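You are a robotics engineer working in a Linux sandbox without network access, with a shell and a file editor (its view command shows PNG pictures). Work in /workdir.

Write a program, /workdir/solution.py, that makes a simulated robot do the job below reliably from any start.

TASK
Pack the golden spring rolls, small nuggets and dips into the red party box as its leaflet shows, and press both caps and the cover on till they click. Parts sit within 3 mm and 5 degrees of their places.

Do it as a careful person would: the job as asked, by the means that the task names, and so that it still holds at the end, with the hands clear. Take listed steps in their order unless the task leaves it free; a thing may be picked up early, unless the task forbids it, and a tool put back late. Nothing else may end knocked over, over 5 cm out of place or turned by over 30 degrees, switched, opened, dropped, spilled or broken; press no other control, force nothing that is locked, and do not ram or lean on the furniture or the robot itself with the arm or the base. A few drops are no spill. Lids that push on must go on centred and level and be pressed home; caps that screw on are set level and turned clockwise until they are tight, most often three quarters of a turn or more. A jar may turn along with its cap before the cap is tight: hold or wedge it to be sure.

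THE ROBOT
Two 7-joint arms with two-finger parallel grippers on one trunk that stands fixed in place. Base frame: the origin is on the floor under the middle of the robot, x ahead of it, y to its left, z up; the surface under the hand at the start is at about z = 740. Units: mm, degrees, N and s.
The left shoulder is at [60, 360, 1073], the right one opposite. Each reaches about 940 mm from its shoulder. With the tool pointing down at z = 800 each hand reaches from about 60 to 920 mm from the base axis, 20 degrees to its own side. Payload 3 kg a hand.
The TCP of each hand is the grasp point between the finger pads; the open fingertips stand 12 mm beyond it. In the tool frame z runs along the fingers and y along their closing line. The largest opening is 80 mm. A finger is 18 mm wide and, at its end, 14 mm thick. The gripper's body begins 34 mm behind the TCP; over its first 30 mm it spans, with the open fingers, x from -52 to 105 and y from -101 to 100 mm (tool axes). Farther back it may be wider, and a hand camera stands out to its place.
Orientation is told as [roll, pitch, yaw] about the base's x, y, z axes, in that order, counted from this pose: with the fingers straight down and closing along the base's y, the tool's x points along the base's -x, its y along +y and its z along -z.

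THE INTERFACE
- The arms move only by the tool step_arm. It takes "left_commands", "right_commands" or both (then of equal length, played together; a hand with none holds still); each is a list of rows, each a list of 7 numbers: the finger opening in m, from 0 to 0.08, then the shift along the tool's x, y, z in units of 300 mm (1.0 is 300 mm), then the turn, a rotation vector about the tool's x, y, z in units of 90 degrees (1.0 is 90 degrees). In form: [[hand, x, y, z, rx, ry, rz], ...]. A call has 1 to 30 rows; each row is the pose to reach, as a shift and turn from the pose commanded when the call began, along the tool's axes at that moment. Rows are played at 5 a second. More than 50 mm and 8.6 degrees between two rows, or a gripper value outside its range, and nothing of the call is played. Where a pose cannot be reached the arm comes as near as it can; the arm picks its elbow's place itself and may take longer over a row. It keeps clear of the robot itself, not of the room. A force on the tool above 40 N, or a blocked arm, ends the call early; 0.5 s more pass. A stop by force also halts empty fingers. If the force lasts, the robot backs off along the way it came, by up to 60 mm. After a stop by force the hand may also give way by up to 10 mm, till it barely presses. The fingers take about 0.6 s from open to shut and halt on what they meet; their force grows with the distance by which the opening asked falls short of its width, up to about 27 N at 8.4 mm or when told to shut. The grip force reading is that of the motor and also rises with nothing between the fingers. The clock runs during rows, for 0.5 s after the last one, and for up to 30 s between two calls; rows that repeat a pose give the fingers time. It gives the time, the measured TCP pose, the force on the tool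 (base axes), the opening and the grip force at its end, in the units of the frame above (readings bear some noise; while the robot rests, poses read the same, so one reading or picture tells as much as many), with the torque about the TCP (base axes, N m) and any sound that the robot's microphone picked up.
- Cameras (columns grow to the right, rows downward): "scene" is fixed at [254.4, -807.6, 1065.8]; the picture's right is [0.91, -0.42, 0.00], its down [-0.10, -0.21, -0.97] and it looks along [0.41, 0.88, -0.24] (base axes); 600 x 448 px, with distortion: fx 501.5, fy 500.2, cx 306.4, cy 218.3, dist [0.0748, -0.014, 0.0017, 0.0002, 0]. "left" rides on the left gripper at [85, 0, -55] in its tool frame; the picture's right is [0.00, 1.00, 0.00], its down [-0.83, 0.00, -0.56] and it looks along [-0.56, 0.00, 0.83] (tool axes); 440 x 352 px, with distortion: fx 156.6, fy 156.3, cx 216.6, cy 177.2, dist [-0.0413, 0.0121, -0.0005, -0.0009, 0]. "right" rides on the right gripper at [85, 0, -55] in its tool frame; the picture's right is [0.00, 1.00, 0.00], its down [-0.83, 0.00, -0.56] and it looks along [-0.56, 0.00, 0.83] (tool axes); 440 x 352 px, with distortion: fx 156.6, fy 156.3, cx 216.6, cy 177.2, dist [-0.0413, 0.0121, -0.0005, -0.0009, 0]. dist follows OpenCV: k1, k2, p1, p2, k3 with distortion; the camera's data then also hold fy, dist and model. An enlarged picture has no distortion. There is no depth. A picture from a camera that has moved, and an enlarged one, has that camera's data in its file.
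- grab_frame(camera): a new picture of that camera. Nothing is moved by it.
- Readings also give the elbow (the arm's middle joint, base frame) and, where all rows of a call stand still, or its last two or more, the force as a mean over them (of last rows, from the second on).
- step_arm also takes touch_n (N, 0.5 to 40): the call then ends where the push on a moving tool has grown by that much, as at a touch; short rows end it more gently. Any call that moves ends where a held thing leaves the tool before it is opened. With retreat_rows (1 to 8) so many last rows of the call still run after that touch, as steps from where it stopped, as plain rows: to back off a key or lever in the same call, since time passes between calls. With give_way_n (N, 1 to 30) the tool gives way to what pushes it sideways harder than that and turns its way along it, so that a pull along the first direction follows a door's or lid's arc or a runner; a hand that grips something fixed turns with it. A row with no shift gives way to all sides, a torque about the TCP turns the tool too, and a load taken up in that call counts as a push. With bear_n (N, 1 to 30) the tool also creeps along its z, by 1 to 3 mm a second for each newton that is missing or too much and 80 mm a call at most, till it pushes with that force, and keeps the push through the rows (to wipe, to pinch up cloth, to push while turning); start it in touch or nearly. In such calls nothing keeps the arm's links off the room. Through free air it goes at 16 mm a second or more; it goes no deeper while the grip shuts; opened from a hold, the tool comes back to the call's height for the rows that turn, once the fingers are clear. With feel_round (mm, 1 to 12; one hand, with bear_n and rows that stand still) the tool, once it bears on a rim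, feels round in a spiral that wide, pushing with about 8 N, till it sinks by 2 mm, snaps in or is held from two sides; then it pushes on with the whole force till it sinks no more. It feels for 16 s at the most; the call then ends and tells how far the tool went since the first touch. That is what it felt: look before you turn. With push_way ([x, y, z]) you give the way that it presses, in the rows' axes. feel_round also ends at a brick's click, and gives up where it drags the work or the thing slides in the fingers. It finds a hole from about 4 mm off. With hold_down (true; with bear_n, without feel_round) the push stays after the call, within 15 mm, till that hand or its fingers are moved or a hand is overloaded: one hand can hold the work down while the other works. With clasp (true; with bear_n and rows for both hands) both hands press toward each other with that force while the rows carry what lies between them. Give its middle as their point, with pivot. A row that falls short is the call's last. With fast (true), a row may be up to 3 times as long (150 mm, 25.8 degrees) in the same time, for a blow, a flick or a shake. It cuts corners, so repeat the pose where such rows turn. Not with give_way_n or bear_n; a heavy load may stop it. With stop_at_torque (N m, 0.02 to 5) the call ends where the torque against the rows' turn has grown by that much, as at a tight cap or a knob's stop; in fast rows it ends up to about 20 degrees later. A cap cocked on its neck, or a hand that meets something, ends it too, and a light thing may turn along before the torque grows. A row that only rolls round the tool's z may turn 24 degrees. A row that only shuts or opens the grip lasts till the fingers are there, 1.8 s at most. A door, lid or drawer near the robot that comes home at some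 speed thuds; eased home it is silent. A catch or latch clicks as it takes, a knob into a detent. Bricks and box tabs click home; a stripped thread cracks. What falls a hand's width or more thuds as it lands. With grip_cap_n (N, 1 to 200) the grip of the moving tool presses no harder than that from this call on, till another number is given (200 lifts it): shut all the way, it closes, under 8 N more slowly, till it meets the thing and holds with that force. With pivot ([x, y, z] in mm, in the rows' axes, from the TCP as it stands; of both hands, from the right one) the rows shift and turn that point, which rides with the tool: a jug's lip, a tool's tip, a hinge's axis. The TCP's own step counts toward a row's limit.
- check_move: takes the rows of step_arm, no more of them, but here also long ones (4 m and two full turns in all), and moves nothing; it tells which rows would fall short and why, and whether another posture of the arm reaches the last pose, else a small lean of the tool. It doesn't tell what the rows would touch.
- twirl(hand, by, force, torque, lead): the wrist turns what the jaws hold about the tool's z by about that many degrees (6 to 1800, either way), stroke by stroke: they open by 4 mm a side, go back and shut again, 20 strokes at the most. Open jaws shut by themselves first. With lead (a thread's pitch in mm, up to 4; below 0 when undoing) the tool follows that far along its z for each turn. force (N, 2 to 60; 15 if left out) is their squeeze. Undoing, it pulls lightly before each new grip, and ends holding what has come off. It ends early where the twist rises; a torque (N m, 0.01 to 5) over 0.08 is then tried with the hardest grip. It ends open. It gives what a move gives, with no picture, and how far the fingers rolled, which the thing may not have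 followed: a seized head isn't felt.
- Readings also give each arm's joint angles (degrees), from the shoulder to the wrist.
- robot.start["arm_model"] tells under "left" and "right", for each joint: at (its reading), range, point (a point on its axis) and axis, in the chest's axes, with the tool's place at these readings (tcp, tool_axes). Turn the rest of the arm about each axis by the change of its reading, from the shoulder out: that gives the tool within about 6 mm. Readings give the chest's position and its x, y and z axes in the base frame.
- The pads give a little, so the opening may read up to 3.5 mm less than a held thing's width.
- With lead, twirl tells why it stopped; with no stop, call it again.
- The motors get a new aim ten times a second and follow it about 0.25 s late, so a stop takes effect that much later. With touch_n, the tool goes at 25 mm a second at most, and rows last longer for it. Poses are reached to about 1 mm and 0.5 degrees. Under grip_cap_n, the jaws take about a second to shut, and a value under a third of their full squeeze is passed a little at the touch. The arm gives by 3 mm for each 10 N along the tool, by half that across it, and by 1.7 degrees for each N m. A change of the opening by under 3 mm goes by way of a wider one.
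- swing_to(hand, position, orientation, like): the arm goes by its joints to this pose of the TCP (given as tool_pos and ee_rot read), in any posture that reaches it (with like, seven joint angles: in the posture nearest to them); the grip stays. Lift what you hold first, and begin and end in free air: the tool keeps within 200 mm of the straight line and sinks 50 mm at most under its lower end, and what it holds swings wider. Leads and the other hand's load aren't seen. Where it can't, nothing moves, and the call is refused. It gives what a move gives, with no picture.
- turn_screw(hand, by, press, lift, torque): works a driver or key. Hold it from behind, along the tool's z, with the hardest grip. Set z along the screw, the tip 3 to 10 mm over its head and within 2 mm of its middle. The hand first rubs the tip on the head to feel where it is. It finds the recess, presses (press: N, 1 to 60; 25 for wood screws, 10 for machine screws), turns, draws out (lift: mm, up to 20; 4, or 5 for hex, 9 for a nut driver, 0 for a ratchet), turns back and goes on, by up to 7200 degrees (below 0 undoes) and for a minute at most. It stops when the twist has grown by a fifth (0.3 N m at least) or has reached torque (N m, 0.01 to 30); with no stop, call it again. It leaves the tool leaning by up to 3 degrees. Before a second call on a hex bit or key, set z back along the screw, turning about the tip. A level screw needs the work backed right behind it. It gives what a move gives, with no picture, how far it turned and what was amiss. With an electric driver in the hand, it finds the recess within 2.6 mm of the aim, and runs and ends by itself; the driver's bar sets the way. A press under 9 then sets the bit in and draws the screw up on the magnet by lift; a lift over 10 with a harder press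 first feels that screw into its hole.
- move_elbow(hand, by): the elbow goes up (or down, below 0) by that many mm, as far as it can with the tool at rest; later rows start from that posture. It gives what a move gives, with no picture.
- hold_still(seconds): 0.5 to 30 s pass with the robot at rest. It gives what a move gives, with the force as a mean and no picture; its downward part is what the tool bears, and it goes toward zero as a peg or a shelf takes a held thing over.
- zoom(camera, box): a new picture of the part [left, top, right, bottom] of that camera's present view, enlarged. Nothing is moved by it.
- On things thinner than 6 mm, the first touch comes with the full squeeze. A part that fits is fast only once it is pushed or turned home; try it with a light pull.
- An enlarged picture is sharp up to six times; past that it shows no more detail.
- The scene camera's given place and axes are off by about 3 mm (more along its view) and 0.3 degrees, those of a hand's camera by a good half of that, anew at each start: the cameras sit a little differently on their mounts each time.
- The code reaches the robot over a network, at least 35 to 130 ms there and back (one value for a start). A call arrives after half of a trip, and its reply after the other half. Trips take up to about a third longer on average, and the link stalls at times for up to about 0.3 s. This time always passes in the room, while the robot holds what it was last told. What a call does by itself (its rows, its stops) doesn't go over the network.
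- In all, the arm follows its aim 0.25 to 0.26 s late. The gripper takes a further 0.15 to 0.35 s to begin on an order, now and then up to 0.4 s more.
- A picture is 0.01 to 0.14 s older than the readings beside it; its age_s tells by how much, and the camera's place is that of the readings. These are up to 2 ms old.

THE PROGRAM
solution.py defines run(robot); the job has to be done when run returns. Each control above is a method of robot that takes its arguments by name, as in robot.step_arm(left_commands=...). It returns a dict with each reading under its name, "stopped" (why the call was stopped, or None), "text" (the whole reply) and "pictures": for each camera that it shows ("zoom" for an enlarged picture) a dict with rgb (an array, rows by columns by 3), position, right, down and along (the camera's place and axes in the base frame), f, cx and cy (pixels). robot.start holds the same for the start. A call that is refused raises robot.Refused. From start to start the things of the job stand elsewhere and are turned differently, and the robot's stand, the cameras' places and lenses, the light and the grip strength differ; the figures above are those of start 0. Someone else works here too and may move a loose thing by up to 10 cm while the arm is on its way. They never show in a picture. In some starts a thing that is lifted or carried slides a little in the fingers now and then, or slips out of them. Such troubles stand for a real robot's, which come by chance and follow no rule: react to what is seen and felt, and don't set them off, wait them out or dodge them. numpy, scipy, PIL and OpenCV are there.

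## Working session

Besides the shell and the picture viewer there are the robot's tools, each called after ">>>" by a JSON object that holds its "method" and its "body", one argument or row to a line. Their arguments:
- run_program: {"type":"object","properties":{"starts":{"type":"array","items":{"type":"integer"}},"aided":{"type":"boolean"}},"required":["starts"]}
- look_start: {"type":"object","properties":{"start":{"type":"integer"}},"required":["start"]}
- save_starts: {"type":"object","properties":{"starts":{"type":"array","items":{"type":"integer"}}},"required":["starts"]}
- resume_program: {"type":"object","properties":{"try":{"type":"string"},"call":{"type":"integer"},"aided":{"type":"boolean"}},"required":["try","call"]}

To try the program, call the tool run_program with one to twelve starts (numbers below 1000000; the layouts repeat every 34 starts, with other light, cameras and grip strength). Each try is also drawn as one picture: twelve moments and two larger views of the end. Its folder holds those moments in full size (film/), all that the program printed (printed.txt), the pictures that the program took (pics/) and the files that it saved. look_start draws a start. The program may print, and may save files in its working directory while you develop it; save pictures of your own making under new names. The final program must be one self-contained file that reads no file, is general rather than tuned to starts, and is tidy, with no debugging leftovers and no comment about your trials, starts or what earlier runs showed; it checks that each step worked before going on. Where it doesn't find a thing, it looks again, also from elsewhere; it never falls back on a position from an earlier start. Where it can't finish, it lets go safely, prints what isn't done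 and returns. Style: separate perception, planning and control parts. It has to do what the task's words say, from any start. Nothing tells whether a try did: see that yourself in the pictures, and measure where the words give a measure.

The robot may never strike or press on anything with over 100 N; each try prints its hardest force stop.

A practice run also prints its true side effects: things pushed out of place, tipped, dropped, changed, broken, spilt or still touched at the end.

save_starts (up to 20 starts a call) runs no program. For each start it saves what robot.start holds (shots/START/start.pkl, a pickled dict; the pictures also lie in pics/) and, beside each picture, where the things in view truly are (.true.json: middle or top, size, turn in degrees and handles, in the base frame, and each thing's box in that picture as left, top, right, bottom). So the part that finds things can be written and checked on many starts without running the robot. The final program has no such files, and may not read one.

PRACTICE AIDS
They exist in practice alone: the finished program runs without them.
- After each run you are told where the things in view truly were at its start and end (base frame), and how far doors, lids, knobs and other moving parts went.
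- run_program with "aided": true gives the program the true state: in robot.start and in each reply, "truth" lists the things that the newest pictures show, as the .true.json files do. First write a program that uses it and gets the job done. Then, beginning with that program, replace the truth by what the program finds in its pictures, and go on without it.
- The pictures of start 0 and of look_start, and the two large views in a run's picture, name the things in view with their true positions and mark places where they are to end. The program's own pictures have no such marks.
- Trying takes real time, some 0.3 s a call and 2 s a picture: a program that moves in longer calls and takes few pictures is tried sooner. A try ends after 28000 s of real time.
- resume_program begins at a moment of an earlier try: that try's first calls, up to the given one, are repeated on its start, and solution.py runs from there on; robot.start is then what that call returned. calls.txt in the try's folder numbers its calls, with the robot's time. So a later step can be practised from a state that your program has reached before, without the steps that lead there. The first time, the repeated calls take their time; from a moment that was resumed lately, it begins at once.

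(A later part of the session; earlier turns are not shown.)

```bash
cd /workdir && cat mk.sh && wc -l src/*.py && cat src/a_head.py src/b_view.py
```

```text
#!/bin/bash
# ./mk.sh          final build;   ./mk.sh dev [more]   with the development hooks
cd /workdir
if [ $# = 0 ]; then cat src/[a-h]_*.py | grep -v '# DEV$' > solution.py
else cat src/[a-h]_*.py > solution.py; for f in "$@"; do cat src/$f.py >> solution.py; done; fi
python3 -m py_compile solution.py
   79 src/a_head.py
  264 src/b_view.py
  189 src/c_parts.py
   35 src/col1.py
   55 src/dev.py
  148 src/e_plan.py
   73 src/exp1.py
   44 src/exp2.py
   92 src/f_hand.py
  136 src/g_scout.py
  192 src/h_pack.py
 1307 total
"""Packs the party box as its leaflet shows: dividers, rack, rolls, nuggets, dips, caps, cover.

Lengths are in mm, angles in degrees, forces in N. Poses are 4 x 4 matrices in the base frame.
"""
from collections import namedtuple
from functools import partial

import cv2
import numpy as np
from scipy.ndimage import map_coordinates
from scipy.spatial.transform import Rotation

# =====================================================================================
# Geometry
# =====================================================================================

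TABLE = 740.0
TIP = 12.0  # the fingertips stand this far beyond the TCP


def pose(x=0.0, y=0.0, z=0.0, yaw=0.0):
    c, s = np.cos(np.radians(yaw)), np.sin(np.radians(yaw))
    return np.array([[c, -s, 0, x], [s, c, 0, y], [0, 0, 1, z], [0, 0, 0, 1.0]])


def twist(step):
    """Pose from a shift and a rotation vector."""
    out = np.eye(4)
    out[:3, :3] = cv2.Rodrigues(np.radians(np.asarray(step[3:6], float)))[0]
    out[:3, 3] = step[:3]
    return out


def untwist(T):
    return np.r_[T[:3, 3], Rotation.from_matrix(T[:3, :3]).as_rotvec(degrees=True)]


inv = np.linalg.inv
DOWN = np.diag([-1.0, 1.0, -1.0, 1.0])  # the tool's axes when the fingers point down


def tool_at(x, y, z, yaw=0.0, pitch=0.0, roll=0.0):
    """Tool pose with the fingers down; at yaw 0 the camera is on the robot's side."""
    return pose(x, y, z, yaw) @ twist([0, 0, 0, 0, pitch, 0]) @ twist([0, 0, 0, roll, 0, 0]) @ DOWN


def apply(T, points):
    return np.asarray(points, float) @ T[:3, :3].T + T[:3, 3]


def wrap(angle, period=360.0):
    return (angle + period / 2) % period - period / 2


def yaw_of(T):
    """Heading of a part, taken from its y axis; it holds for a tool pointing down, too."""
    return float(np.degrees(np.arctan2(-T[0, 1], T[1, 1])))


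def tilt_of(T):
    return float(np.degrees(np.arccos(np.clip(abs(T[2, 2]), 0, 1))))


def shifted(T, dx=0.0, dy=0.0, dz=0.0):
    return pose(dx, dy, dz) @ T


def at_height(T, z):
    return shifted(T, dz=z - T[2, 3])


def apart(a, b):
    """Level distance between two poses."""
    return float(np.hypot(*(a[:2, 3] - b[:2, 3])))


def unit(v):
    return v / (np.linalg.norm(v, axis=-1, keepdims=True) + 1e-12)



# =====================================================================================
# Perception: pictures, search and edge fitting
# =====================================================================================

MOUNT = np.array([[0, -0.8272, -0.5619, 85], [1, 0, 0, 0], [0, -0.5619, 0.8272, -55], [0, 0, 0, 1.0]])
BLACK_LEVEL = 14.0  # with this added, ratios of sRGB values do not depend on the exposure


def ramp(value, zero, one):
    return np.clip((value - zero) / (one - zero), 0, 1)


# Channels of the balanced colours r, g, b, in which the table's wood reads 1 : 0.77 : 0.55.
BRIGHTNESS = {
    "red": lambda r, g, b: r,
    "green": lambda r, g, b: g,
    "blue": lambda r, g, b: b,
    "warm": lambda r, g, b: 1.5 * (r - 1.2 * b),
    "leafy": lambda r, g, b: 2 * (g - r),
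    "ruddy": lambda r, g, b: r - 2 * g + b,
}
# Channels of u = log(r / g), v = log(g / b) and the log brightness, all counted from the wood's.
HUES = {
    "gilt": lambda u, v, light: 2 * (v - 2 * u) + light,
    "pale": lambda u, v, light: -2 * (u + v),
    "is black": lambda u, v, light: ramp(v, -0.06, -0.16) * ramp(light, 0.0, -0.3),
    "is red": lambda u, v, light: ramp(u - 0.5 * v, 0.1, 0.3),
    "is gold": lambda u, v, light: ramp(v - 2 * u + 0.3 * np.maximum(light, 0), 0.08, 0.22) * ramp(u, -0.25, -0.15),
    "is steel": lambda u, v, light: ramp(u + v, -0.06, -0.25),
    "is food": lambda u, v, light: ramp(u + v, 0.1, 0.24) * ramp(u - v, 0.15, 0.0) * ramp(v - 4 * u, 0.5, 0.3),
    "is mustard": lambda u, v, light: ramp(v, 0.3, 0.55) * ramp(u, 0.25, 0.12),
    "is chili": lambda u, v, light: ramp(u, 0.25, 0.5),
    "is green": lambda u, v, light: ramp(u, -0.33, -0.48),
}


def white_balance(rgb):
    """Gains that take a camera's colour cast out, from a picture in which wood prevails."""
    r, g, b = cv2.split(np.asarray(rgb, np.float32)[:len(rgb) * 2 // 3] + BLACK_LEVEL)
    wood = (r > 1.1 * g) & (g > 1.2 * b)
    return np.array([1.3 * np.median((g / r)[wood]), 1, np.median((g / b)[wood]) / 1.4], np.float32)


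class View:
    """A picture of a hand camera with the tool pose at which it was taken."""

    def __init__(self, picture, tool, mount, gap, balance):
        self.rgb = (np.asarray(picture["rgb"], np.float32) + BLACK_LEVEL) * balance
        self.f = np.array([picture["f"], picture.get("fy", picture["f"])])
        self.centre = np.array([picture["cx"], picture["cy"]]) - 0.5
        self.dist = picture.get("dist")
        self.tool, self.gap = tool, gap
        self.set_mount(mount)
        self.channels = {}

    def set_mount(self, mount):
        self.camera = self.tool @ mount
        self.eye = self.camera[:3, 3]

    def project(self, points, camera=None):
        camera = self.camera if camera is None else camera
        local = (np.asarray(points, float) - camera[:3, 3]) @ camera[:3, :3]
        depth = np.maximum(local[..., 2], 1e-3)
        x, y = np.clip(local[..., 0] / depth, -3, 3), np.clip(local[..., 1] / depth, -3, 3)
        if self.dist is not None:
            k1, k2, p1, p2, k3 = self.dist
            r2 = x * x + y * y
            gain = 1 + r2 * (k1 + r2 * (k2 + r2 * k3))
            x, y = (x * gain + 2 * p1 * x * y + p2 * (r2 + 2 * x * x),
                    y * gain + p1 * (r2 + 2 * y * y) + 2 * p2 * x * y)
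        return np.stack([x, y], -1) * self.f + self.centre

    def scale(self, points):
        """Pixels per mm at these points."""
        return self.f[0] / np.maximum((points - self.eye) @ self.camera[:3, 2], 20)

    def channel(self, name):
        if name not in self.channels:
            r, g, b = cv2.split(cv2.GaussianBlur(self.rgb, (0, 0), 0.6))
            if name in BRIGHTNESS:
                self.channels[name] = BRIGHTNESS[name](r, g, b)
            else:
                u, v = np.log(r / g / 1.3), np.log(g / b / 1.4)
                wood = (abs(u) < 0.06) & (abs(v) < 0.1)
                level = np.median(g[wood]) if wood.mean() > 0.05 else 170.0
                self.channels[name] = (100 * HUES[name](u, v, np.log(g / level))).astype(np.float32)
        return self.channels[name]

    def sample(self, name, uv):
        return map_coordinates(self.channel(name), [uv[..., 1], uv[..., 0]], order=1, mode="nearest")

    def sees(self, points):
        """Which points lie in the picture and are not hidden by the hand's own body or fingers."""
        uv = self.project(points)
        height, width = self.rgb.shape[:2]
        inside = (uv > 2).all(-1) & (uv[..., 0] < width - 3) & (uv[..., 1] < height - 3)
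        to_tool = inv(self.tool)
        eye = apply(to_tool, self.eye)
        ray = apply(to_tool, points) - eye
        inside &= ray[..., 2] > -0.27 * ray[..., 0]
        for face in (12.0, 0.0, -12.0):
            share = (face - eye[0]) / np.minimum(ray[..., 0], -1e-6)
            side = abs(eye[1] + share * ray[..., 1]) - self.gap / 2
            z = eye[2] + share * ray[..., 2]
            thick = np.interp(z, [-22, -5, 0], [28, 18, 16.5])
            hollow = np.interp(z, [-22, -7, -6], [8, 5, -1.5])
            inside &= ~((share < 1) & (z < TIP + 1.5) & (side > hollow) & (side < thick))
        return inside


Sighting = namedtuple("Sighting", "score pose")


def colour_map(views, colour, ground):
    """How much of a colour lies at each ground point, each taken from the nearest view that shows it."""
    value, nearest = np.zeros(ground.shape[:2], np.float32), np.full(ground.shape[:2], np.inf)
    for view in views:
        distance = np.where(view.sees(ground), np.linalg.norm(ground - view.eye, axis=-1), np.inf)
        better = distance < nearest
        value[better], nearest[better] = view.sample(colour, view.project(ground[better])) / 100, distance[better]
    return value


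def search(views, part, height, middle, span, count=1):
    """Likely poses of a part standing at a height within a window, by its colour and shape; the best first."""
    grain, radius = part.grain, part.size[0] / 2 + 14
    steps = [np.arange(m - s - radius, m + s + radius, grain) for m, s in zip(middle, span)]
    ground = np.stack([*np.meshgrid(*steps), np.full((len(steps[1]), len(steps[0])), height + part.face)], -1)
    colour = colour_map(views, part.colour, ground)
    side = np.arange(-int(radius / grain), int(radius / grain) + 1) * grain
    x, y = np.meshgrid(side, side)
    best, turn = np.zeros(colour.shape), np.zeros(colour.shape)
    for yaw in np.arange(-90, 90, np.degrees(1.5 * grain / radius)) if part.period else [0.0]:
        c, s = np.cos(np.radians(yaw)), np.sin(np.radians(yaw))
        on, off = (test(abs(c * x + s * y), abs(c * y - s * x)) for test in (part.on, part.off))
        score = cv2.filter2D(colour, -1, (on / on.sum() - off / off.sum()).astype(np.float32))
        turn[score > best] = yaw
        best = np.maximum(best, score)
    best[(abs(ground[..., :2] - middle) > span).any(-1)] = 0
    found = []
    while len(found) < count and best.max() > part.likeness:
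        k = np.unravel_index(best.argmax(), best.shape)
        found.append(Sighting(best[k], pose(*ground[k][:2], height, turn[k])))
        local = abs(apply(inv(found[-1].pose), ground))
        best[(local[..., 0] < part.size[0] * 0.7) & (local[..., 1] < max(part.size[1] * 0.8, 14))] = 0
    return found


# Points on a part's edge, the edge's direction there, and the side on which a channel is higher.
Edge = namedtuple("Edge", "points along high channel")
Fit = namedtuple("Fit", "pose support spread")


def edge_in(view, edge, T):
    """The points of an edge that show: in the part, in pixels, and with their normals in the picture."""
    world = apply(T, edge.points)
    keep = view.sees(world)
    world = world[keep]
    uv = view.project(world)
    along = unit(view.project(world + 0.3 * edge.along[keep] @ T[:3, :3].T) - uv)
    normal = np.stack([along[:, 1], -along[:, 0]], 1)
    across = ((view.project(world + 0.3 * edge.high[keep] @ T[:3, :3].T) - uv) * normal).sum(1)
    return edge.points[keep], uv, normal * np.where(across < 0, -1, 1)[:, None]


def find_edge(view, edge, T, reach):
    """Searches across a projected edge; gives the points that show, their pixels, normals and strength."""
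    points, uv, normal = edge_in(view, edge, T)
    scale = view.scale(apply(T, points))
    span = np.maximum(reach * scale, 1.5)
    steps = np.arange(-span.max(initial=2) - 2, span.max(initial=2) + 2.01, 0.5)
    profile = view.sample(edge.channel, uv[:, None] + steps[None, :, None] * normal[:, None])
    slope, steps = profile[:, 2:] - profile[:, :-2], steps[1:-1]
    nearness = np.where(abs(steps) <= span[:, None], 1 - 0.4 * (steps / span[:, None]) ** 2, 0)
    best = (slope * nearness).argmax(1)
    strength = slope[np.arange(len(best)), best]
    weight = np.clip(slope - 0.6 * strength[:, None], 0, None) * (abs(steps - steps[best][:, None]) < 2.1)
    offset = (weight * steps).sum(1) / (weight.sum(1) + 1e-9)
    return points, uv + offset[:, None] * normal, normal / scale[:, None], strength


def find_edges(view, edges, T, reach):
    """Clear edge points of a part in one view, and the number of points that were looked for."""
    found = [find_edge(view, edge, T, reach) for edge in edges]
    clear = [f[3] > max(3.0, 0.25 * np.percentile(f[3], 75)) if len(f[3]) else np.zeros(0, bool) for f in found]
    points, pixels, normals = (np.concatenate([f[k][c] for f, c in zip(found, clear)]) for k in range(3))
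    return points, pixels, normals, sum(len(c) for c in clear)


def scan(view, edges, start, span, step=1.5):
    """Tries a grid of poses about a start, within a span for each freedom; gives the one that suits the edges best."""
    lever = max(np.linalg.norm(edge.points[:, :2], axis=1).max(initial=1) for edge in edges)
    steps = [step] * 3 + [np.degrees(step / lever)] * 3
    axes = [np.linspace(-s, s, 2 * int(np.ceil(s / d)) + 1) for s, d in zip(span, steps)]
    shifts, turns = (np.stack(np.meshgrid(*a), -1).reshape(-1, 3) for a in (axes[:3], axes[3:]))
    score = np.zeros((len(turns), len(shifts)))
    blur = max(0.4 * step * view.scale(start[:3, 3]), 0.5)
    slopes = {name: np.stack(np.gradient(cv2.GaussianBlur(view.channel(name), (0, 0), blur))[::-1], -1) * blur
              for name in {edge.channel for edge in edges}}
    limit = np.array(view.rgb.shape[1::-1]) - 1
    for edge in edges:
        points, _, normal = edge_in(view, edge, start)
        for k, turn in enumerate(turns):
            moved = apply(twist([0, 0, 0, *turn]), points) + shifts[:, None]
            uv = np.clip(np.rint(view.project(apply(start, moved))), 0, limit).astype(int)
            slope = slopes[edge.channel][uv[..., 1], uv[..., 0]]
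            score[k] += ((slope * normal).sum(-1) / (np.linalg.norm(slope, axis=-1) + 10)).sum(1)
    k, j = np.unravel_index(score.argmax(), score.shape)
    return np.r_[shifts[j], turns[k]]


def solve(residuals, x, sigma, scale):
    """Robust Gauss-Newton with a prior of the given widths about zero; gives x and its uncertainty."""
    x, free = x.copy(), np.flatnonzero(sigma)
    prior = (0.6 / sigma[free]) ** 2
    for _ in range(5):
        r = residuals(x)
        J = np.stack([(residuals(x + 0.02 * np.eye(len(x))[k]) - r) / 0.02 for k in free], 1)
        weighted = J / (1 + (r / scale) ** 2)[:, None]
        H = weighted.T @ J + np.diag(prior)
        x[free] -= np.linalg.solve(H, weighted.T @ r + prior * x[free])
    spread = np.zeros(len(x))
    spread[free] = 0.6 * np.sqrt(np.diag(inv(H)))
    return x, spread


def fit_edges(views, edges_of, start, sigma, span=None, tolerance=0.8):
    """Moves a model, within the freedoms that sigma leaves, onto the edges in the pictures."""
    x, sigma = np.zeros(6), np.array(sigma, float)
    if span is not None:
        x = scan(views[0], edges_of(apply(inv(start), views[0].eye)), start, span)
    for reach in (2.5, 2.0, 1.5):
        T = start @ twist(x)
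        found = [find_edges(view, edges_of(apply(inv(T), view.eye)), T, reach * tolerance / 0.8) for view in views]

        def residuals(x):
            T = start @ twist(x)
            return np.concatenate([((view.project(apply(T, points)) - pixels) * normals).sum(1)
                                   for view, (points, pixels, normals, _) in zip(views, found)])

        x, spread = solve(residuals, x, sigma, 0.4 * reach * tolerance)
    support = (abs(residuals(x)) < tolerance).sum() / max(sum(f[3] for f in found), 20)
    return Fit(start @ twist(x), support, spread)


def calibrate(views, box):
    """Finds how a camera sits on its hand, from views of the box taken at different headings."""
    x = np.zeros(12)
    sigma = np.array([20, 20, 0.1, 0, 0, 10, 2, 2, 4, 0.25, 0.25, 0.25])
    for reach in (9, 5, 2.5, 1.5):
        for view in views:
            view.set_mount(MOUNT @ twist(x[6:]))
        found = [find_edges(view, box_edges(None), box @ twist(x), reach) for view in views]

        def residuals(x):
            T, mount = box @ twist(x), MOUNT @ twist(x[6:])
            return np.concatenate([((view.project(apply(T, points), view.tool @ mount) - pixels) * normals).sum(1)
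                                   for view, (points, pixels, normals, _) in zip(views, found)])

        x, spread = solve(residuals, x, sigma, max(0.25 * reach, 0.4))
    support = (abs(residuals(x)) < 0.8).sum() / max(sum(f[3] for f in found), 20)
    return MOUNT @ twist(x[6:]), Fit(box @ twist(x), support, spread[:6])
```

```bash
cd /workdir && cat src/c_parts.py && ls src
```

```text
# =====================================================================================
# Perception: the parts
# =====================================================================================
# A part's frame lies in the middle of its underside; the fingers close along its y axis.


def line_edge(start, end, high, channel, pitch=3.0):
    start, end = np.array(start, float), np.array(end, float)
    count = max(2, round(np.linalg.norm(end - start) / pitch))
    each = np.ones((count, 1))
    return Edge(np.linspace(start, end, count), each * unit(end - start), each * high, channel)


def arc_edge(radius, z, channel, towards=(1, 0), half=180.0):
    """An arc about the z axis, `half` degrees to both sides of a direction, with the channel higher inside."""
    angle = np.arctan2(towards[1], towards[0]) + np.radians(np.arange(-half + 2.5, half, 5))
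    out = np.stack([np.cos(angle), np.sin(angle), 0 * angle], 1)
    return Edge(radius * out + (0, 0, z), np.cross((0, 0, 1), out), -out, channel)


def silhouette(outline, profile, eye):
    """Where a body ends as seen from the eye, from its widest outline and its (inset, height) profile."""
    inset, height = np.array(profile, float).T
    options = outline.points[:, None] + inset[:, None] * outline.high[:, None] + height[:, None] * (0, 0, 1)
    rays = options - eye
    widest = ((rays * outline.high[:, None]).sum(-1) / np.minimum(rays[..., 2], -1)).argmax(1)
    return outline._replace(points=options[np.arange(len(options)), widest])


def rounded(depth, height, power=2.0):
    """Profile of a side that is rounded over its whole height."""
    level = np.sin(np.radians(np.linspace(-90, 90, 19)))
    return np.stack([depth * (1 - (1 - abs(level) ** power) ** (1 / power)), height * (1 + level) / 2], 1)


def sides(half_x, half_y, z, channel, corner, pitch=3.0, inward=True):
    """The two long and the two short sides of a rectangle, without its corners."""
    x, y, sign = half_x - corner, half_y - corner, -1 if inward else 1
    return ([line_edge((-x, s * half_y, z), (x, s * half_y, z), (0, sign * s, 0), channel, pitch) for s in (-1, 1)]
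            + [line_edge((s * half_x, -y, z), (s * half_x, y, z), (sign * s, 0, 0), channel, pitch) for s in (-1, 1)])


def box_edges(eye):
    """The rim's inner edge, from the black inside to the red rim."""
    return sides(150, 85, 52, "red", 10, inward=False)


def divider_edges(eye, channel):
    """The top's long edges, against the background or the divider's own face, and its ends."""
    faces = [line_edge((-79, s * 1.8, 44), (79, s * 1.8, 44), (0, -s, 0), "green" if s * eye[1] > 4 else channel)
             for s in (-1, 1)]
    corners = [(0, 3), (0, 41), (0.4, 42.5), (1.5, 43.6), (3, 44)]
    ends = [line_edge((s * 84.5, -0.9, 0), (s * 84.5, 0.9, 0), (-s, 0, 0), channel, 0.3) for s in (-1, 1)]
    return faces + [silhouette(end, corners, eye) for end in ends]


def rack_edges(eye, channel):
    """The rods, and the tops of the toothed plates that they join."""
    edges = []
    for s in (-1, 1):
        for x in (-70.3, 0, 70.3):
            for first, last in ((-52, -31), (-21, 21), (31, 52)):
                rod = line_edge((x + 1.25 * s, first, 1), (x + 1.25 * s, last, 1), (-s, 0, 0), channel, 2.0)
                edges.append(silhouette(rod, rounded(1.25, 2.5), eye))
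        for y, inward in ((28.2, -s), (23.8, s)):
            top = line_edge((-77, s * y, 0), (77, s * y, 0), (0, inward, 0), channel, 2.0)
            top.points[:, 2] = np.interp(abs(wrap(top.points[:, 0], 38)), [2, 10], [18, 8])
            edges.append(top)
    return edges


def on_wood_or_black(edges_of, channel):
    """A part's edge models for the table, where a hue sets it off, and for the box, where brightness does."""
    return partial(edges_of, channel=channel), partial(edges_of, channel="green")


# The six cuts of nugget and the four folds of roll: tenths of a mm from the middle to the outline, every
# 15 degrees. The rolls' outlines are shortened 3.5 times.
NUGGET_CUTS = (
    "239 249 248 229 231 201 175 189 215 222 234 237 246 231 197 191 205 197 191 171 195 216 215 245",
    "243 243 251 236 223 200 170 188 172 210 254 244 252 246 247 247 208 184 191 195 191 188 218 262",
    "263 245 251 254 242 200 181 157 182 216 222 215 248 241 224 197 190 202 199 207 228 241 226 209",
    "260 246 247 243 205 179 176 190 216 225 255 241 240 220 210 203 195 186 185 176 212 227 230 238",
    "237 245 252 243 253 191 187 202 229 257 248 229 226 256 197 180 165 187 205 208 201 205 256 252",
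    "266 263 242 196 162 176 181 216 215 215 214 254 236 243 242 238 221 204 179 175 179 216 212 218",
)
ROLL_FOLDS = (
    "147 152 165 192 179 158 144 157 171 190 163 151 146 148 160 194 170 153 143 145 171 193 162 149",
    "137 142 157 183 165 140 138 139 177 181 158 144 137 139 154 186 159 144 133 148 161 185 154 140",
    "141 147 164 190 178 156 150 152 168 187 164 147 141 145 162 191 181 152 151 147 168 190 162 145",
    "135 140 156 186 159 153 144 144 170 184 155 139 135 141 157 182 163 143 136 147 167 184 158 141",
)


def food_edges(radii, turn, stretch, height):
    """Edge model of a fried piece with this outline, as it lies or turned by half a turn."""
    angle = np.arange(0, 360, 15)
    corners = np.array(radii.split(), float) / 10 * np.exp(1j * np.radians(angle + turn))
    dense = np.interp(np.arange(0, 360, 3), angle, corners, period=360)
    points = np.stack([stretch * dense.real, dense.imag, 0 * dense.real], 1)
    along = unit(np.roll(points, -3, 0) - np.roll(points, 3, 0))
    outline = Edge(points, along, np.cross((0, 0, 1), along) * (stretch ** -0.5, 1, 1), "warm")
    return lambda eye: [silhouette(outline, rounded(12, height, 2.4), eye)]


def food_shapes(outlines, stretch, height):
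    return tuple(food_edges(radii, turn, stretch, height) for radii in outlines for turn in (0, 180))


def cup_edges(eye):
    """Both edges of the white rim."""
    inner = arc_edge(23.5, 32, "blue")
    return [arc_edge(25.25, 32, "blue"), inner._replace(high=-inner.high)]


def cap_edges(eye):
    """The top's edge: against the background, and against the cap's own skirt where that shows."""
    skirt = np.degrees(np.arccos(min(28.2 / max(np.hypot(*eye[:2]), 1), 1)))
    return [arc_edge(28.2, 10, "leafy", -eye, 180 - skirt), arc_edge(28.2, 10, "green", eye, 0.8 * skirt)]


def cover_edges(eye):
    """Both edges of the top of the red frame."""
    return sides(157, 92, 12, "ruddy", 14) + sides(148, 83, 12, "ruddy", 10, inward=False)


def frame(half_x, half_y, outer, inner):
    """Stamp test for the band that lies between two distances from a rectangle's outline."""
    return lambda x, y: (np.maximum(x - half_x, y - half_y) <= outer) & (np.maximum(x - half_x, y - half_y) > inner)


def oval(half_x, half_y, outer, inner):
    def inside(x, y, margin):
        return np.hypot(x / (half_x + margin), y / (half_y + margin)) <= 1
    return lambda x, y: inside(x, y, outer) & ~(inside(x, y, inner) & (inner > 0))


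def rack_wires(x, y, half):
    return ((abs(y - 26) <= half) & (x < 78)) | ((np.minimum(x, abs(x - 70)) <= half) & (y < 54))


# size: length, width, height. shapes: the edge models that a part of this kind may have. proof: the share of a
# model's edges that must be found. rest: how far over the table such a part is laid out.
# For the search: the colour, the height at which it shows, stamps of where it must and must not show,
# the map's grain, the turn after which the part looks alike (0 if round) and the least score of a find.
Part = namedtuple("Part", "name size shapes proof rest colour face on off grain period likeness")

BOX = Part("box", (340, 176, 52), (box_edges,), 0.6, 0,
           "is black", 52, frame(150, 85, 0, -9), frame(150, 85, 9, 0), 3.0, 180, 0.35)
DIVIDER = Part("divider", (169, 3.5, 44), on_wood_or_black(divider_edges, "gilt"), 0.6, 6,
               "is gold", 44, frame(84, 1.7, 0, -9), frame(84, 1.7, 8, 2.5), 1.5, 180, 0.35)
RACK = Part("rack", (156, 109, 18), on_wood_or_black(rack_edges, "pale"), 0.6, 0,
            "is steel", 9, lambda x, y: rack_wires(x, y, 2), lambda x, y: rack_wires(x, y, 12) & ~rack_wires(x, y, 6),
            1.5, 180, 0.25)
ROLL = Part("roll", (100, 29, 23), food_shapes(ROLL_FOLDS, 3.5, 23), 0.7, 4,
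            "is food", 13, frame(49, 13, 0, -20), frame(49, 13, 9, 3), 2.0, 180, 0.5)
NUGGET = Part("nugget", (50, 39, 21), food_shapes(NUGGET_CUTS, 1, 21), 0.62, 4,
              "is food", 12, oval(24, 19, 0, 0), oval(24, 19, 9, 3), 1.5, 180, 0.55)
MUSTARD = Part("mustard dip", (50, 50, 32), (cup_edges,), 0.7, 0,
               "is mustard", 27, oval(21, 21, 0, 0), oval(21, 21, 11, 3), 1.5, 0, 0.4)
CHILI = MUSTARD._replace(name="chili dip", colour="is chili")
CAP = Part("cap", (56, 56, 10), (cap_edges,), 0.7, 0,
           "is green", 8, oval(27, 27, 0, 0), oval(27, 27, 10, 4), 1.5, 0, 0.55)
COVER = Part("cover", (350, 184, 34), (cover_edges,), 0.6, 0,
             "is red", 11, frame(157, 92, 0, -9),
             lambda x, y: frame(157, 92, 12, 4)(x, y) | frame(157, 92, -13, -21)(x, y), 3.0, 180, 0.35)


def measure(views, part, guess, sigma=(10, 10, 0, 0, 0, 10), span=(4, 4, 0, 0, 0, 3), shapes=None, tolerance=0.8):
    """Fits a part near a guessed pose; gives the fit and the shape that suits best."""
    if span is not None:
        span = np.array(span) * (1, 1, 1, 1, 1, (part.period > 0) * max(250 / part.size[0], 1))
    sigma = np.array(sigma) * (1, 1, 1, 1, 1, part.period > 0)
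    fits = [(fit_edges(views, shape, guess, sigma, span, tolerance), shape) for shape in shapes or part.shapes]
    return max(fits, key=lambda pair: pair[0].support)


def ring_end(view, box):
    """Positive if the cup rings lie toward the box's x, negative if they lie the other way."""
    def contrast(x):
        total = 0.0
        for y in (-42.5, 42.5):
            ring = [view.sample("green", view.project(apply(box @ pose(x, y), arc_edge(radius, 10, "").points)))
                    for radius in (15, 21, 23, 25, 27, 29)]
            total += np.median(ring[0] / np.min(ring[1:], 0))
        return total
    return contrast(118) - contrast(-118)
a_head.py
b_view.py
c_parts.py
col1.py
dev.py
e_plan.py
exp1.py
exp2.py
f_hand.py
g_scout.py
h_pack.py
```

```bash
cd /workdir && cat src/e_plan.py src/f_hand.py
```

```text
# =====================================================================================
# Planning
# =====================================================================================

SHOULDER = {"left": np.array([60, 360, 1073.0]), "right": np.array([60, -360, 1073.0])}
WRIST = {"left": -45.0, "right": 45.0}  # the hand's heading, counted from the arm's, in the middle of its range
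PARKED = {"left": tool_at(430, 450, 1000), "right": tool_at(430, -450, 1000)}
CLEAR = 850.0  # at this height of the TCP, whatever is held passes over the box
BACK = 872.0  # beyond this, a hand that grasps would brush the leaflet
WORKTOP = (np.array([660.0, 100.0]), np.array([270.0, 520.0]))  # middle and half size of the area that is searched

# height: of the TCP over the part's underside. opening: on the way in. force: the squeeze. width: the gap when held.
# drop: how far over its seat the part is let go, where the fingers have no room beside it. let_go: the opening then.
Grip = namedtuple("Grip", "height opening force width drop let_go")
GRIPS = {
    DIVIDER: Grip(41, 14, 20, 3.5, 0, 14),
    RACK: Grip(18, 66, 15, 55.9, 0, 59.5),
    ROLL: Grip(20, 34, 8, 27.7, 15.5, 31.5),
    NUGGET: Grip(19.5, 50, 8, 37.6, 37, 46),
    MUSTARD: Grip(36, 62, 8, 49.7, 7, 53.2),
    CHILI: Grip(36, 62, 8, 49.7, 7, 53.2),
    CAP: Grip(15, 68, 10, 56, 0, 59.4),
    COVER: Grip(29, 30, 25, 13, 0, 30),
}

# The leaflet's steps, in the box's frame: x runs toward the end with the cup rings, z counts from the table.
# A round part's turn only sets the way that the fingers come in. aside: how far along y from its place a part
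# is let go, to slide home by itself.
Place = namedtuple("Place", "part pose aside", defaults=[0.0])
LEAFLET = (
    [Place(DIVIDER, pose(x, 0, 4, 90)) for x in (82, -32)]
    + [Place(RACK, pose(-91.9, 0, 4, 90))]
    + [Place(ROLL, pose(-91.9, y, 11.5), aside) for y, aside in ((57, -2.2), (19, 0), (-57, 2.2), (-19, 0))]
    + [Place(NUGGET, pose(x, y, 4, 90)) for y in (56.7, 0, -56.7) for x in (-2.6, 52.6)]
    + [Place(MUSTARD, pose(116.9, 42.5, 4, 147)), Place(CHILI, pose(116.9, -42.5, 4, 213))]
    + [Place(CAP, pose(116.9, 42.5, 28, 147)), Place(CAP, pose(116.9, -42.5, 28, 213))]
    + [Place(COVER, pose(0, 0, 42))]
)


def bearing(side, point):
    """Heading from a shoulder to a point."""
    return float(np.degrees(np.arctan2(point[1] - SHOULDER[side][1], point[0] - SHOULDER[side][0])))


def winding(side, tool):
    """How far the last joint is turned from its middle at a tool pose; it can go 164 degrees either way."""
    return wrap(yaw_of(tool) - bearing(side, tool[:3, 3]) - WRIST[side])


def stretch(side, tool):
    """Distance from the shoulder to the wrist at a tool pose."""
    axis = tool[:3, 2]
    flange = tool[:3, 3] - 207 * axis - SHOULDER[side]
    along = flange @ axis
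    return float(np.hypot(along, np.linalg.norm(flange - along * axis) - 88))


def slack(side, tool):
    """How far the arm is from full stretch at a tool pose; below 0 where it cannot take the pose."""
    return -999.0 if abs(winding(side, tool)) > 157 else 712 - stretch(side, tool)


def route(side, start, goal):
    """Waypoints of a straight way, on which the hand turns the way round that its last joint allows."""
    def state(tool):
        lean = untwist(inv(pose(*tool[:3, 3], yaw_of(tool))) @ tool @ DOWN)[3:]
        return np.r_[tool[:3, 3], bearing(side, tool[:3, 3]) + WRIST[side] + winding(side, tool), lean]

    def within_reach(tool):
        inward = unit(SHOULDER[side][:2] - tool[:2, 3])
        while stretch(side, tool) > longest:
            tool = shifted(tool, *inward)
        return tool

    a, b = state(start), state(goal)
    longest = max(700.0, stretch(side, start), stretch(side, goal)) + 0.1
    count = int(max(np.linalg.norm((b - a)[:3]) / 39, np.linalg.norm((b - a)[3:]) / 7.5)) + 1
    return [within_reach(pose(*s[:4]) @ twist([0, 0, 0, *s[4:]]) @ DOWN) for s in np.linspace(a, b, count + 1)[1:]]


def sight(point, heading, distance, slant, pitch):
    """Tool pose that puts the camera at a distance from a point, `slant` degrees behind its vertical."""
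    eye = apply(pose(*point, heading), distance * np.array([-np.sin(np.radians(slant)), 0, np.cos(np.radians(slant))]))
    tool = tool_at(0, 0, 0, heading, pitch)
    return shifted(tool, *(eye - apply(tool, MOUNT[:3, 3])))


def plan_look(point, distance, favourite, heading=0.0):
    """The hand and the tool pose for as steep a view of a point as can be had."""
    for slant, pitch in ((0, 20), (8, 10), (18, 0), (28, 0), (38, -10), (48, -15)):
        tool = sight(point, heading, distance / np.cos(np.radians(slant)), slant, pitch)
        for side in sorted(SHOULDER, key=lambda side: side != favourite):
            if slack(side, tool) > 12 and overhang(tool) < 800:
                return side, tool
    return None


def plan_calibration(side, box):
    """Tool poses from which the box shows at different headings, distances and slants."""
    tools = [tool_at(*apply(box, (x, y, z)), heading, pitch) for x, y, z, heading, pitch in
             ((0, 0, 260, 0, 15), (0, 10, 130, 0, 15), (0, -20, 150, 0, -15), (20, 0, 190, -70, 15),
              (20, 0, 190, 90, 15), (200 if side == "right" else -200, 0, 260, 0, 0))]
    return [tool for tool in tools if slack(side, tool) > 5]


def overhang(tool):
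    """How far the hand's body stands out toward the back of the table, where the leaflet leans."""
    corners = apply(tool, [(-52, -45, -34), (-52, 45, -34), (0, -101, -34), (0, 101, -34), (105, 0, -34)])
    return (corners[:, 0] - 0.58 * (corners[:, 2] - TABLE)).max()


Transfer = namedtuple("Transfer", "side source grasp goal")


def plan_transfer(part, source, goal, lean=0.0):
    """The hand and the grasp, in the part's frame, that take a part from one pose to another most easily.

    A round part may be grasped from any side. A leaning grasp reaches farther; it keeps the part's heading.
    """
    turns = [(0, flip) for flip in (0, 180)]
    if not part.period:
        turns = [(yaw - flip - yaw_of(source), flip) for yaw in range(-180, 180, 10) for flip in (0, 180)]
    options = []
    for side in SHOULDER:
        for turn, flip in turns:
            start, grasp = source @ pose(yaw=turn), tool_at(0, 0, GRIPS[part].height + lean / 15, flip, lean)
            end = pose(*goal[:3, 3], yaw_of(start)) if lean else goal
            tools = [start @ grasp, end @ grasp]
            room = min(slack(side, shifted(tool, dz=dz)) for tool in tools for dz in (0, 60))
            first, last = (winding(side, tool) + WRIST[side] for tool in tools)
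            ease = min(room, 40) - 0.05 * (abs(first) + abs(last - first)) - 2 * max(overhang(tools[0]) - 800, 0)
            if room > 2:
                options.append((room if lean else ease, Transfer(side, start, grasp, end)))
    return max(options, key=lambda option: option[0])[1] if options else None


Stroke = namedtuple("Stroke", "side start goal")


def plan_draw(part, where):
    """A stroke of the leaning fingertips that draws a part from the back of the table toward a shoulder."""
    side = min(SHOULDER, key=lambda side: np.linalg.norm(where[:2, 3] - SHOULDER[side][:2]))
    facing = pose(*where[:3, 3], bearing(side, where[:3, 3]) + 180)
    start = facing @ tool_at(part.size[1] / 3, 0, part.size[2] + 15, 0, 40)
    return Stroke(side, start, shifted(start, *facing[:2, 0] * max(where[0, 3] - BACK + 10, 20)))


# =====================================================================================
# Control: one arm
# =====================================================================================


class Hand:
    """One arm with its gripper and camera."""

    def __init__(self, robot, side):
        self.robot, self.side = robot, side
        self.read(robot.start)
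        self.aim = self.pose  # the commanded pose, from which a call's rows count
        self.opening = min(self.gap, 80.0)
        self.clicks = 0
        self.mount = MOUNT
        self.lens = robot.grab_frame(camera=side)["pictures"][side]
        self.balance = white_balance(self.lens["rgb"])

    def read(self, reply):
        self.pose = np.eye(4)
        self.pose[:3, :3] = Rotation.from_euler("xyz", reply[self.side + "_ee_rot"], degrees=True).as_matrix()
        self.pose = shifted(self.pose @ DOWN, *reply[self.side + "_tool_pos"])
        self.gap = reply[self.side + "_finger_gap"]
        self.force = np.array(reply[self.side + "_force"])

    def row(self, goal):
        step = untwist(inv(self.aim) @ goal)
        return [self.opening / 1000, *(step[:3] / 300).tolist(), *(step[3:] / 90).tolist()]

    def play(self, path, **options):
        """Plays up to 30 poses; tells whether the arm went through to the last one."""
        reply = self.robot.step_arm(**{self.side + "_commands": [self.row(p) for p in path]}, **options)
        self.read(reply)
        self.clicks += "click" in reply["text"]
        through = not reply["stopped"] and "out of reach" not in reply["text"]
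        self.aim = path[-1] if through and "bear_n" not in options else self.pose
        return through

    def move(self, *goals, step=40.0, opening=None, rest=1, **options):
        """Goes through the goals in straight lines, at most `step` mm a row."""
        if opening is not None:
            self.opening = float(np.clip(opening, 0, 80))
        path, here = [], self.aim
        for goal in goals:
            change = untwist(inv(here) @ goal)
            count = int(max(np.linalg.norm(change[:3]) / step, np.linalg.norm(change[3:]) / 8.0)) + 1
            path += [here @ twist(change * k / count) for k in range(1, count + 1)]
            here = goal
        path += [here] * rest
        while path:
            turns = [np.linalg.norm(untwist(inv(self.aim) @ p)[3:]) for p in path[:30]]
            size = next((k for k, turn in enumerate(turns) if turn > 165), len(turns))
            if not self.play(path[:size], **options):
                return False
            path = path[size:]
        return True

    def travel(self, goal, **options):
        """Goes to a pose by way of a height at which nothing stands."""
        start, end = (at_height(tool, max(tool[2, 3], CLEAR)) for tool in (self.aim, goal))
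        return self.move(start, *route(self.side, start, end), goal, rest=2, **options)

    def settle(self, goal, within=0.45):
        """Takes out what is left of the arm's error at a goal in free air."""
        for _ in range(4):
            error = untwist(inv(self.pose) @ goal)
            if np.linalg.norm(error[:2]) < within and abs(error[2]) < 2 * within and np.linalg.norm(error[3:]) < 0.4:
                break
            self.aim = goal @ twist(-0.8 * error)
            self.move(goal)

    def fingers(self, opening, **options):
        self.move(opening=opening, rest=4, **options)

    def look(self, at=None, zoom=1.0):
        """A picture, enlarged about a point if one is given."""
        if at is None:
            picture = self.robot.grab_frame(camera=self.side)["pictures"][self.side]
        else:
            whole = View(self.lens, self.pose, self.mount, self.gap, self.balance)
            size = np.array(whole.rgb.shape[1::-1])
            middle = np.clip(whole.project(at), size / zoom / 2, size - size / zoom / 2)
            box = np.round(np.r_[middle - size / zoom / 2, middle + size / zoom / 2]).astype(int).tolist()
            picture = self.robot.zoom(camera=self.side, box=box)["pictures"]["zoom"]
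        return View(picture, self.pose, self.mount, self.gap, self.balance)

    def look_over(self, point, radius):
        """A picture that takes in a circle about a point."""
        zoom = np.linalg.norm(apply(self.pose, self.mount[:3, 3]) - point) / radius * 1.12
        return self.look(point, min(zoom, 5.0)) if zoom > 1.15 else self.look()
```

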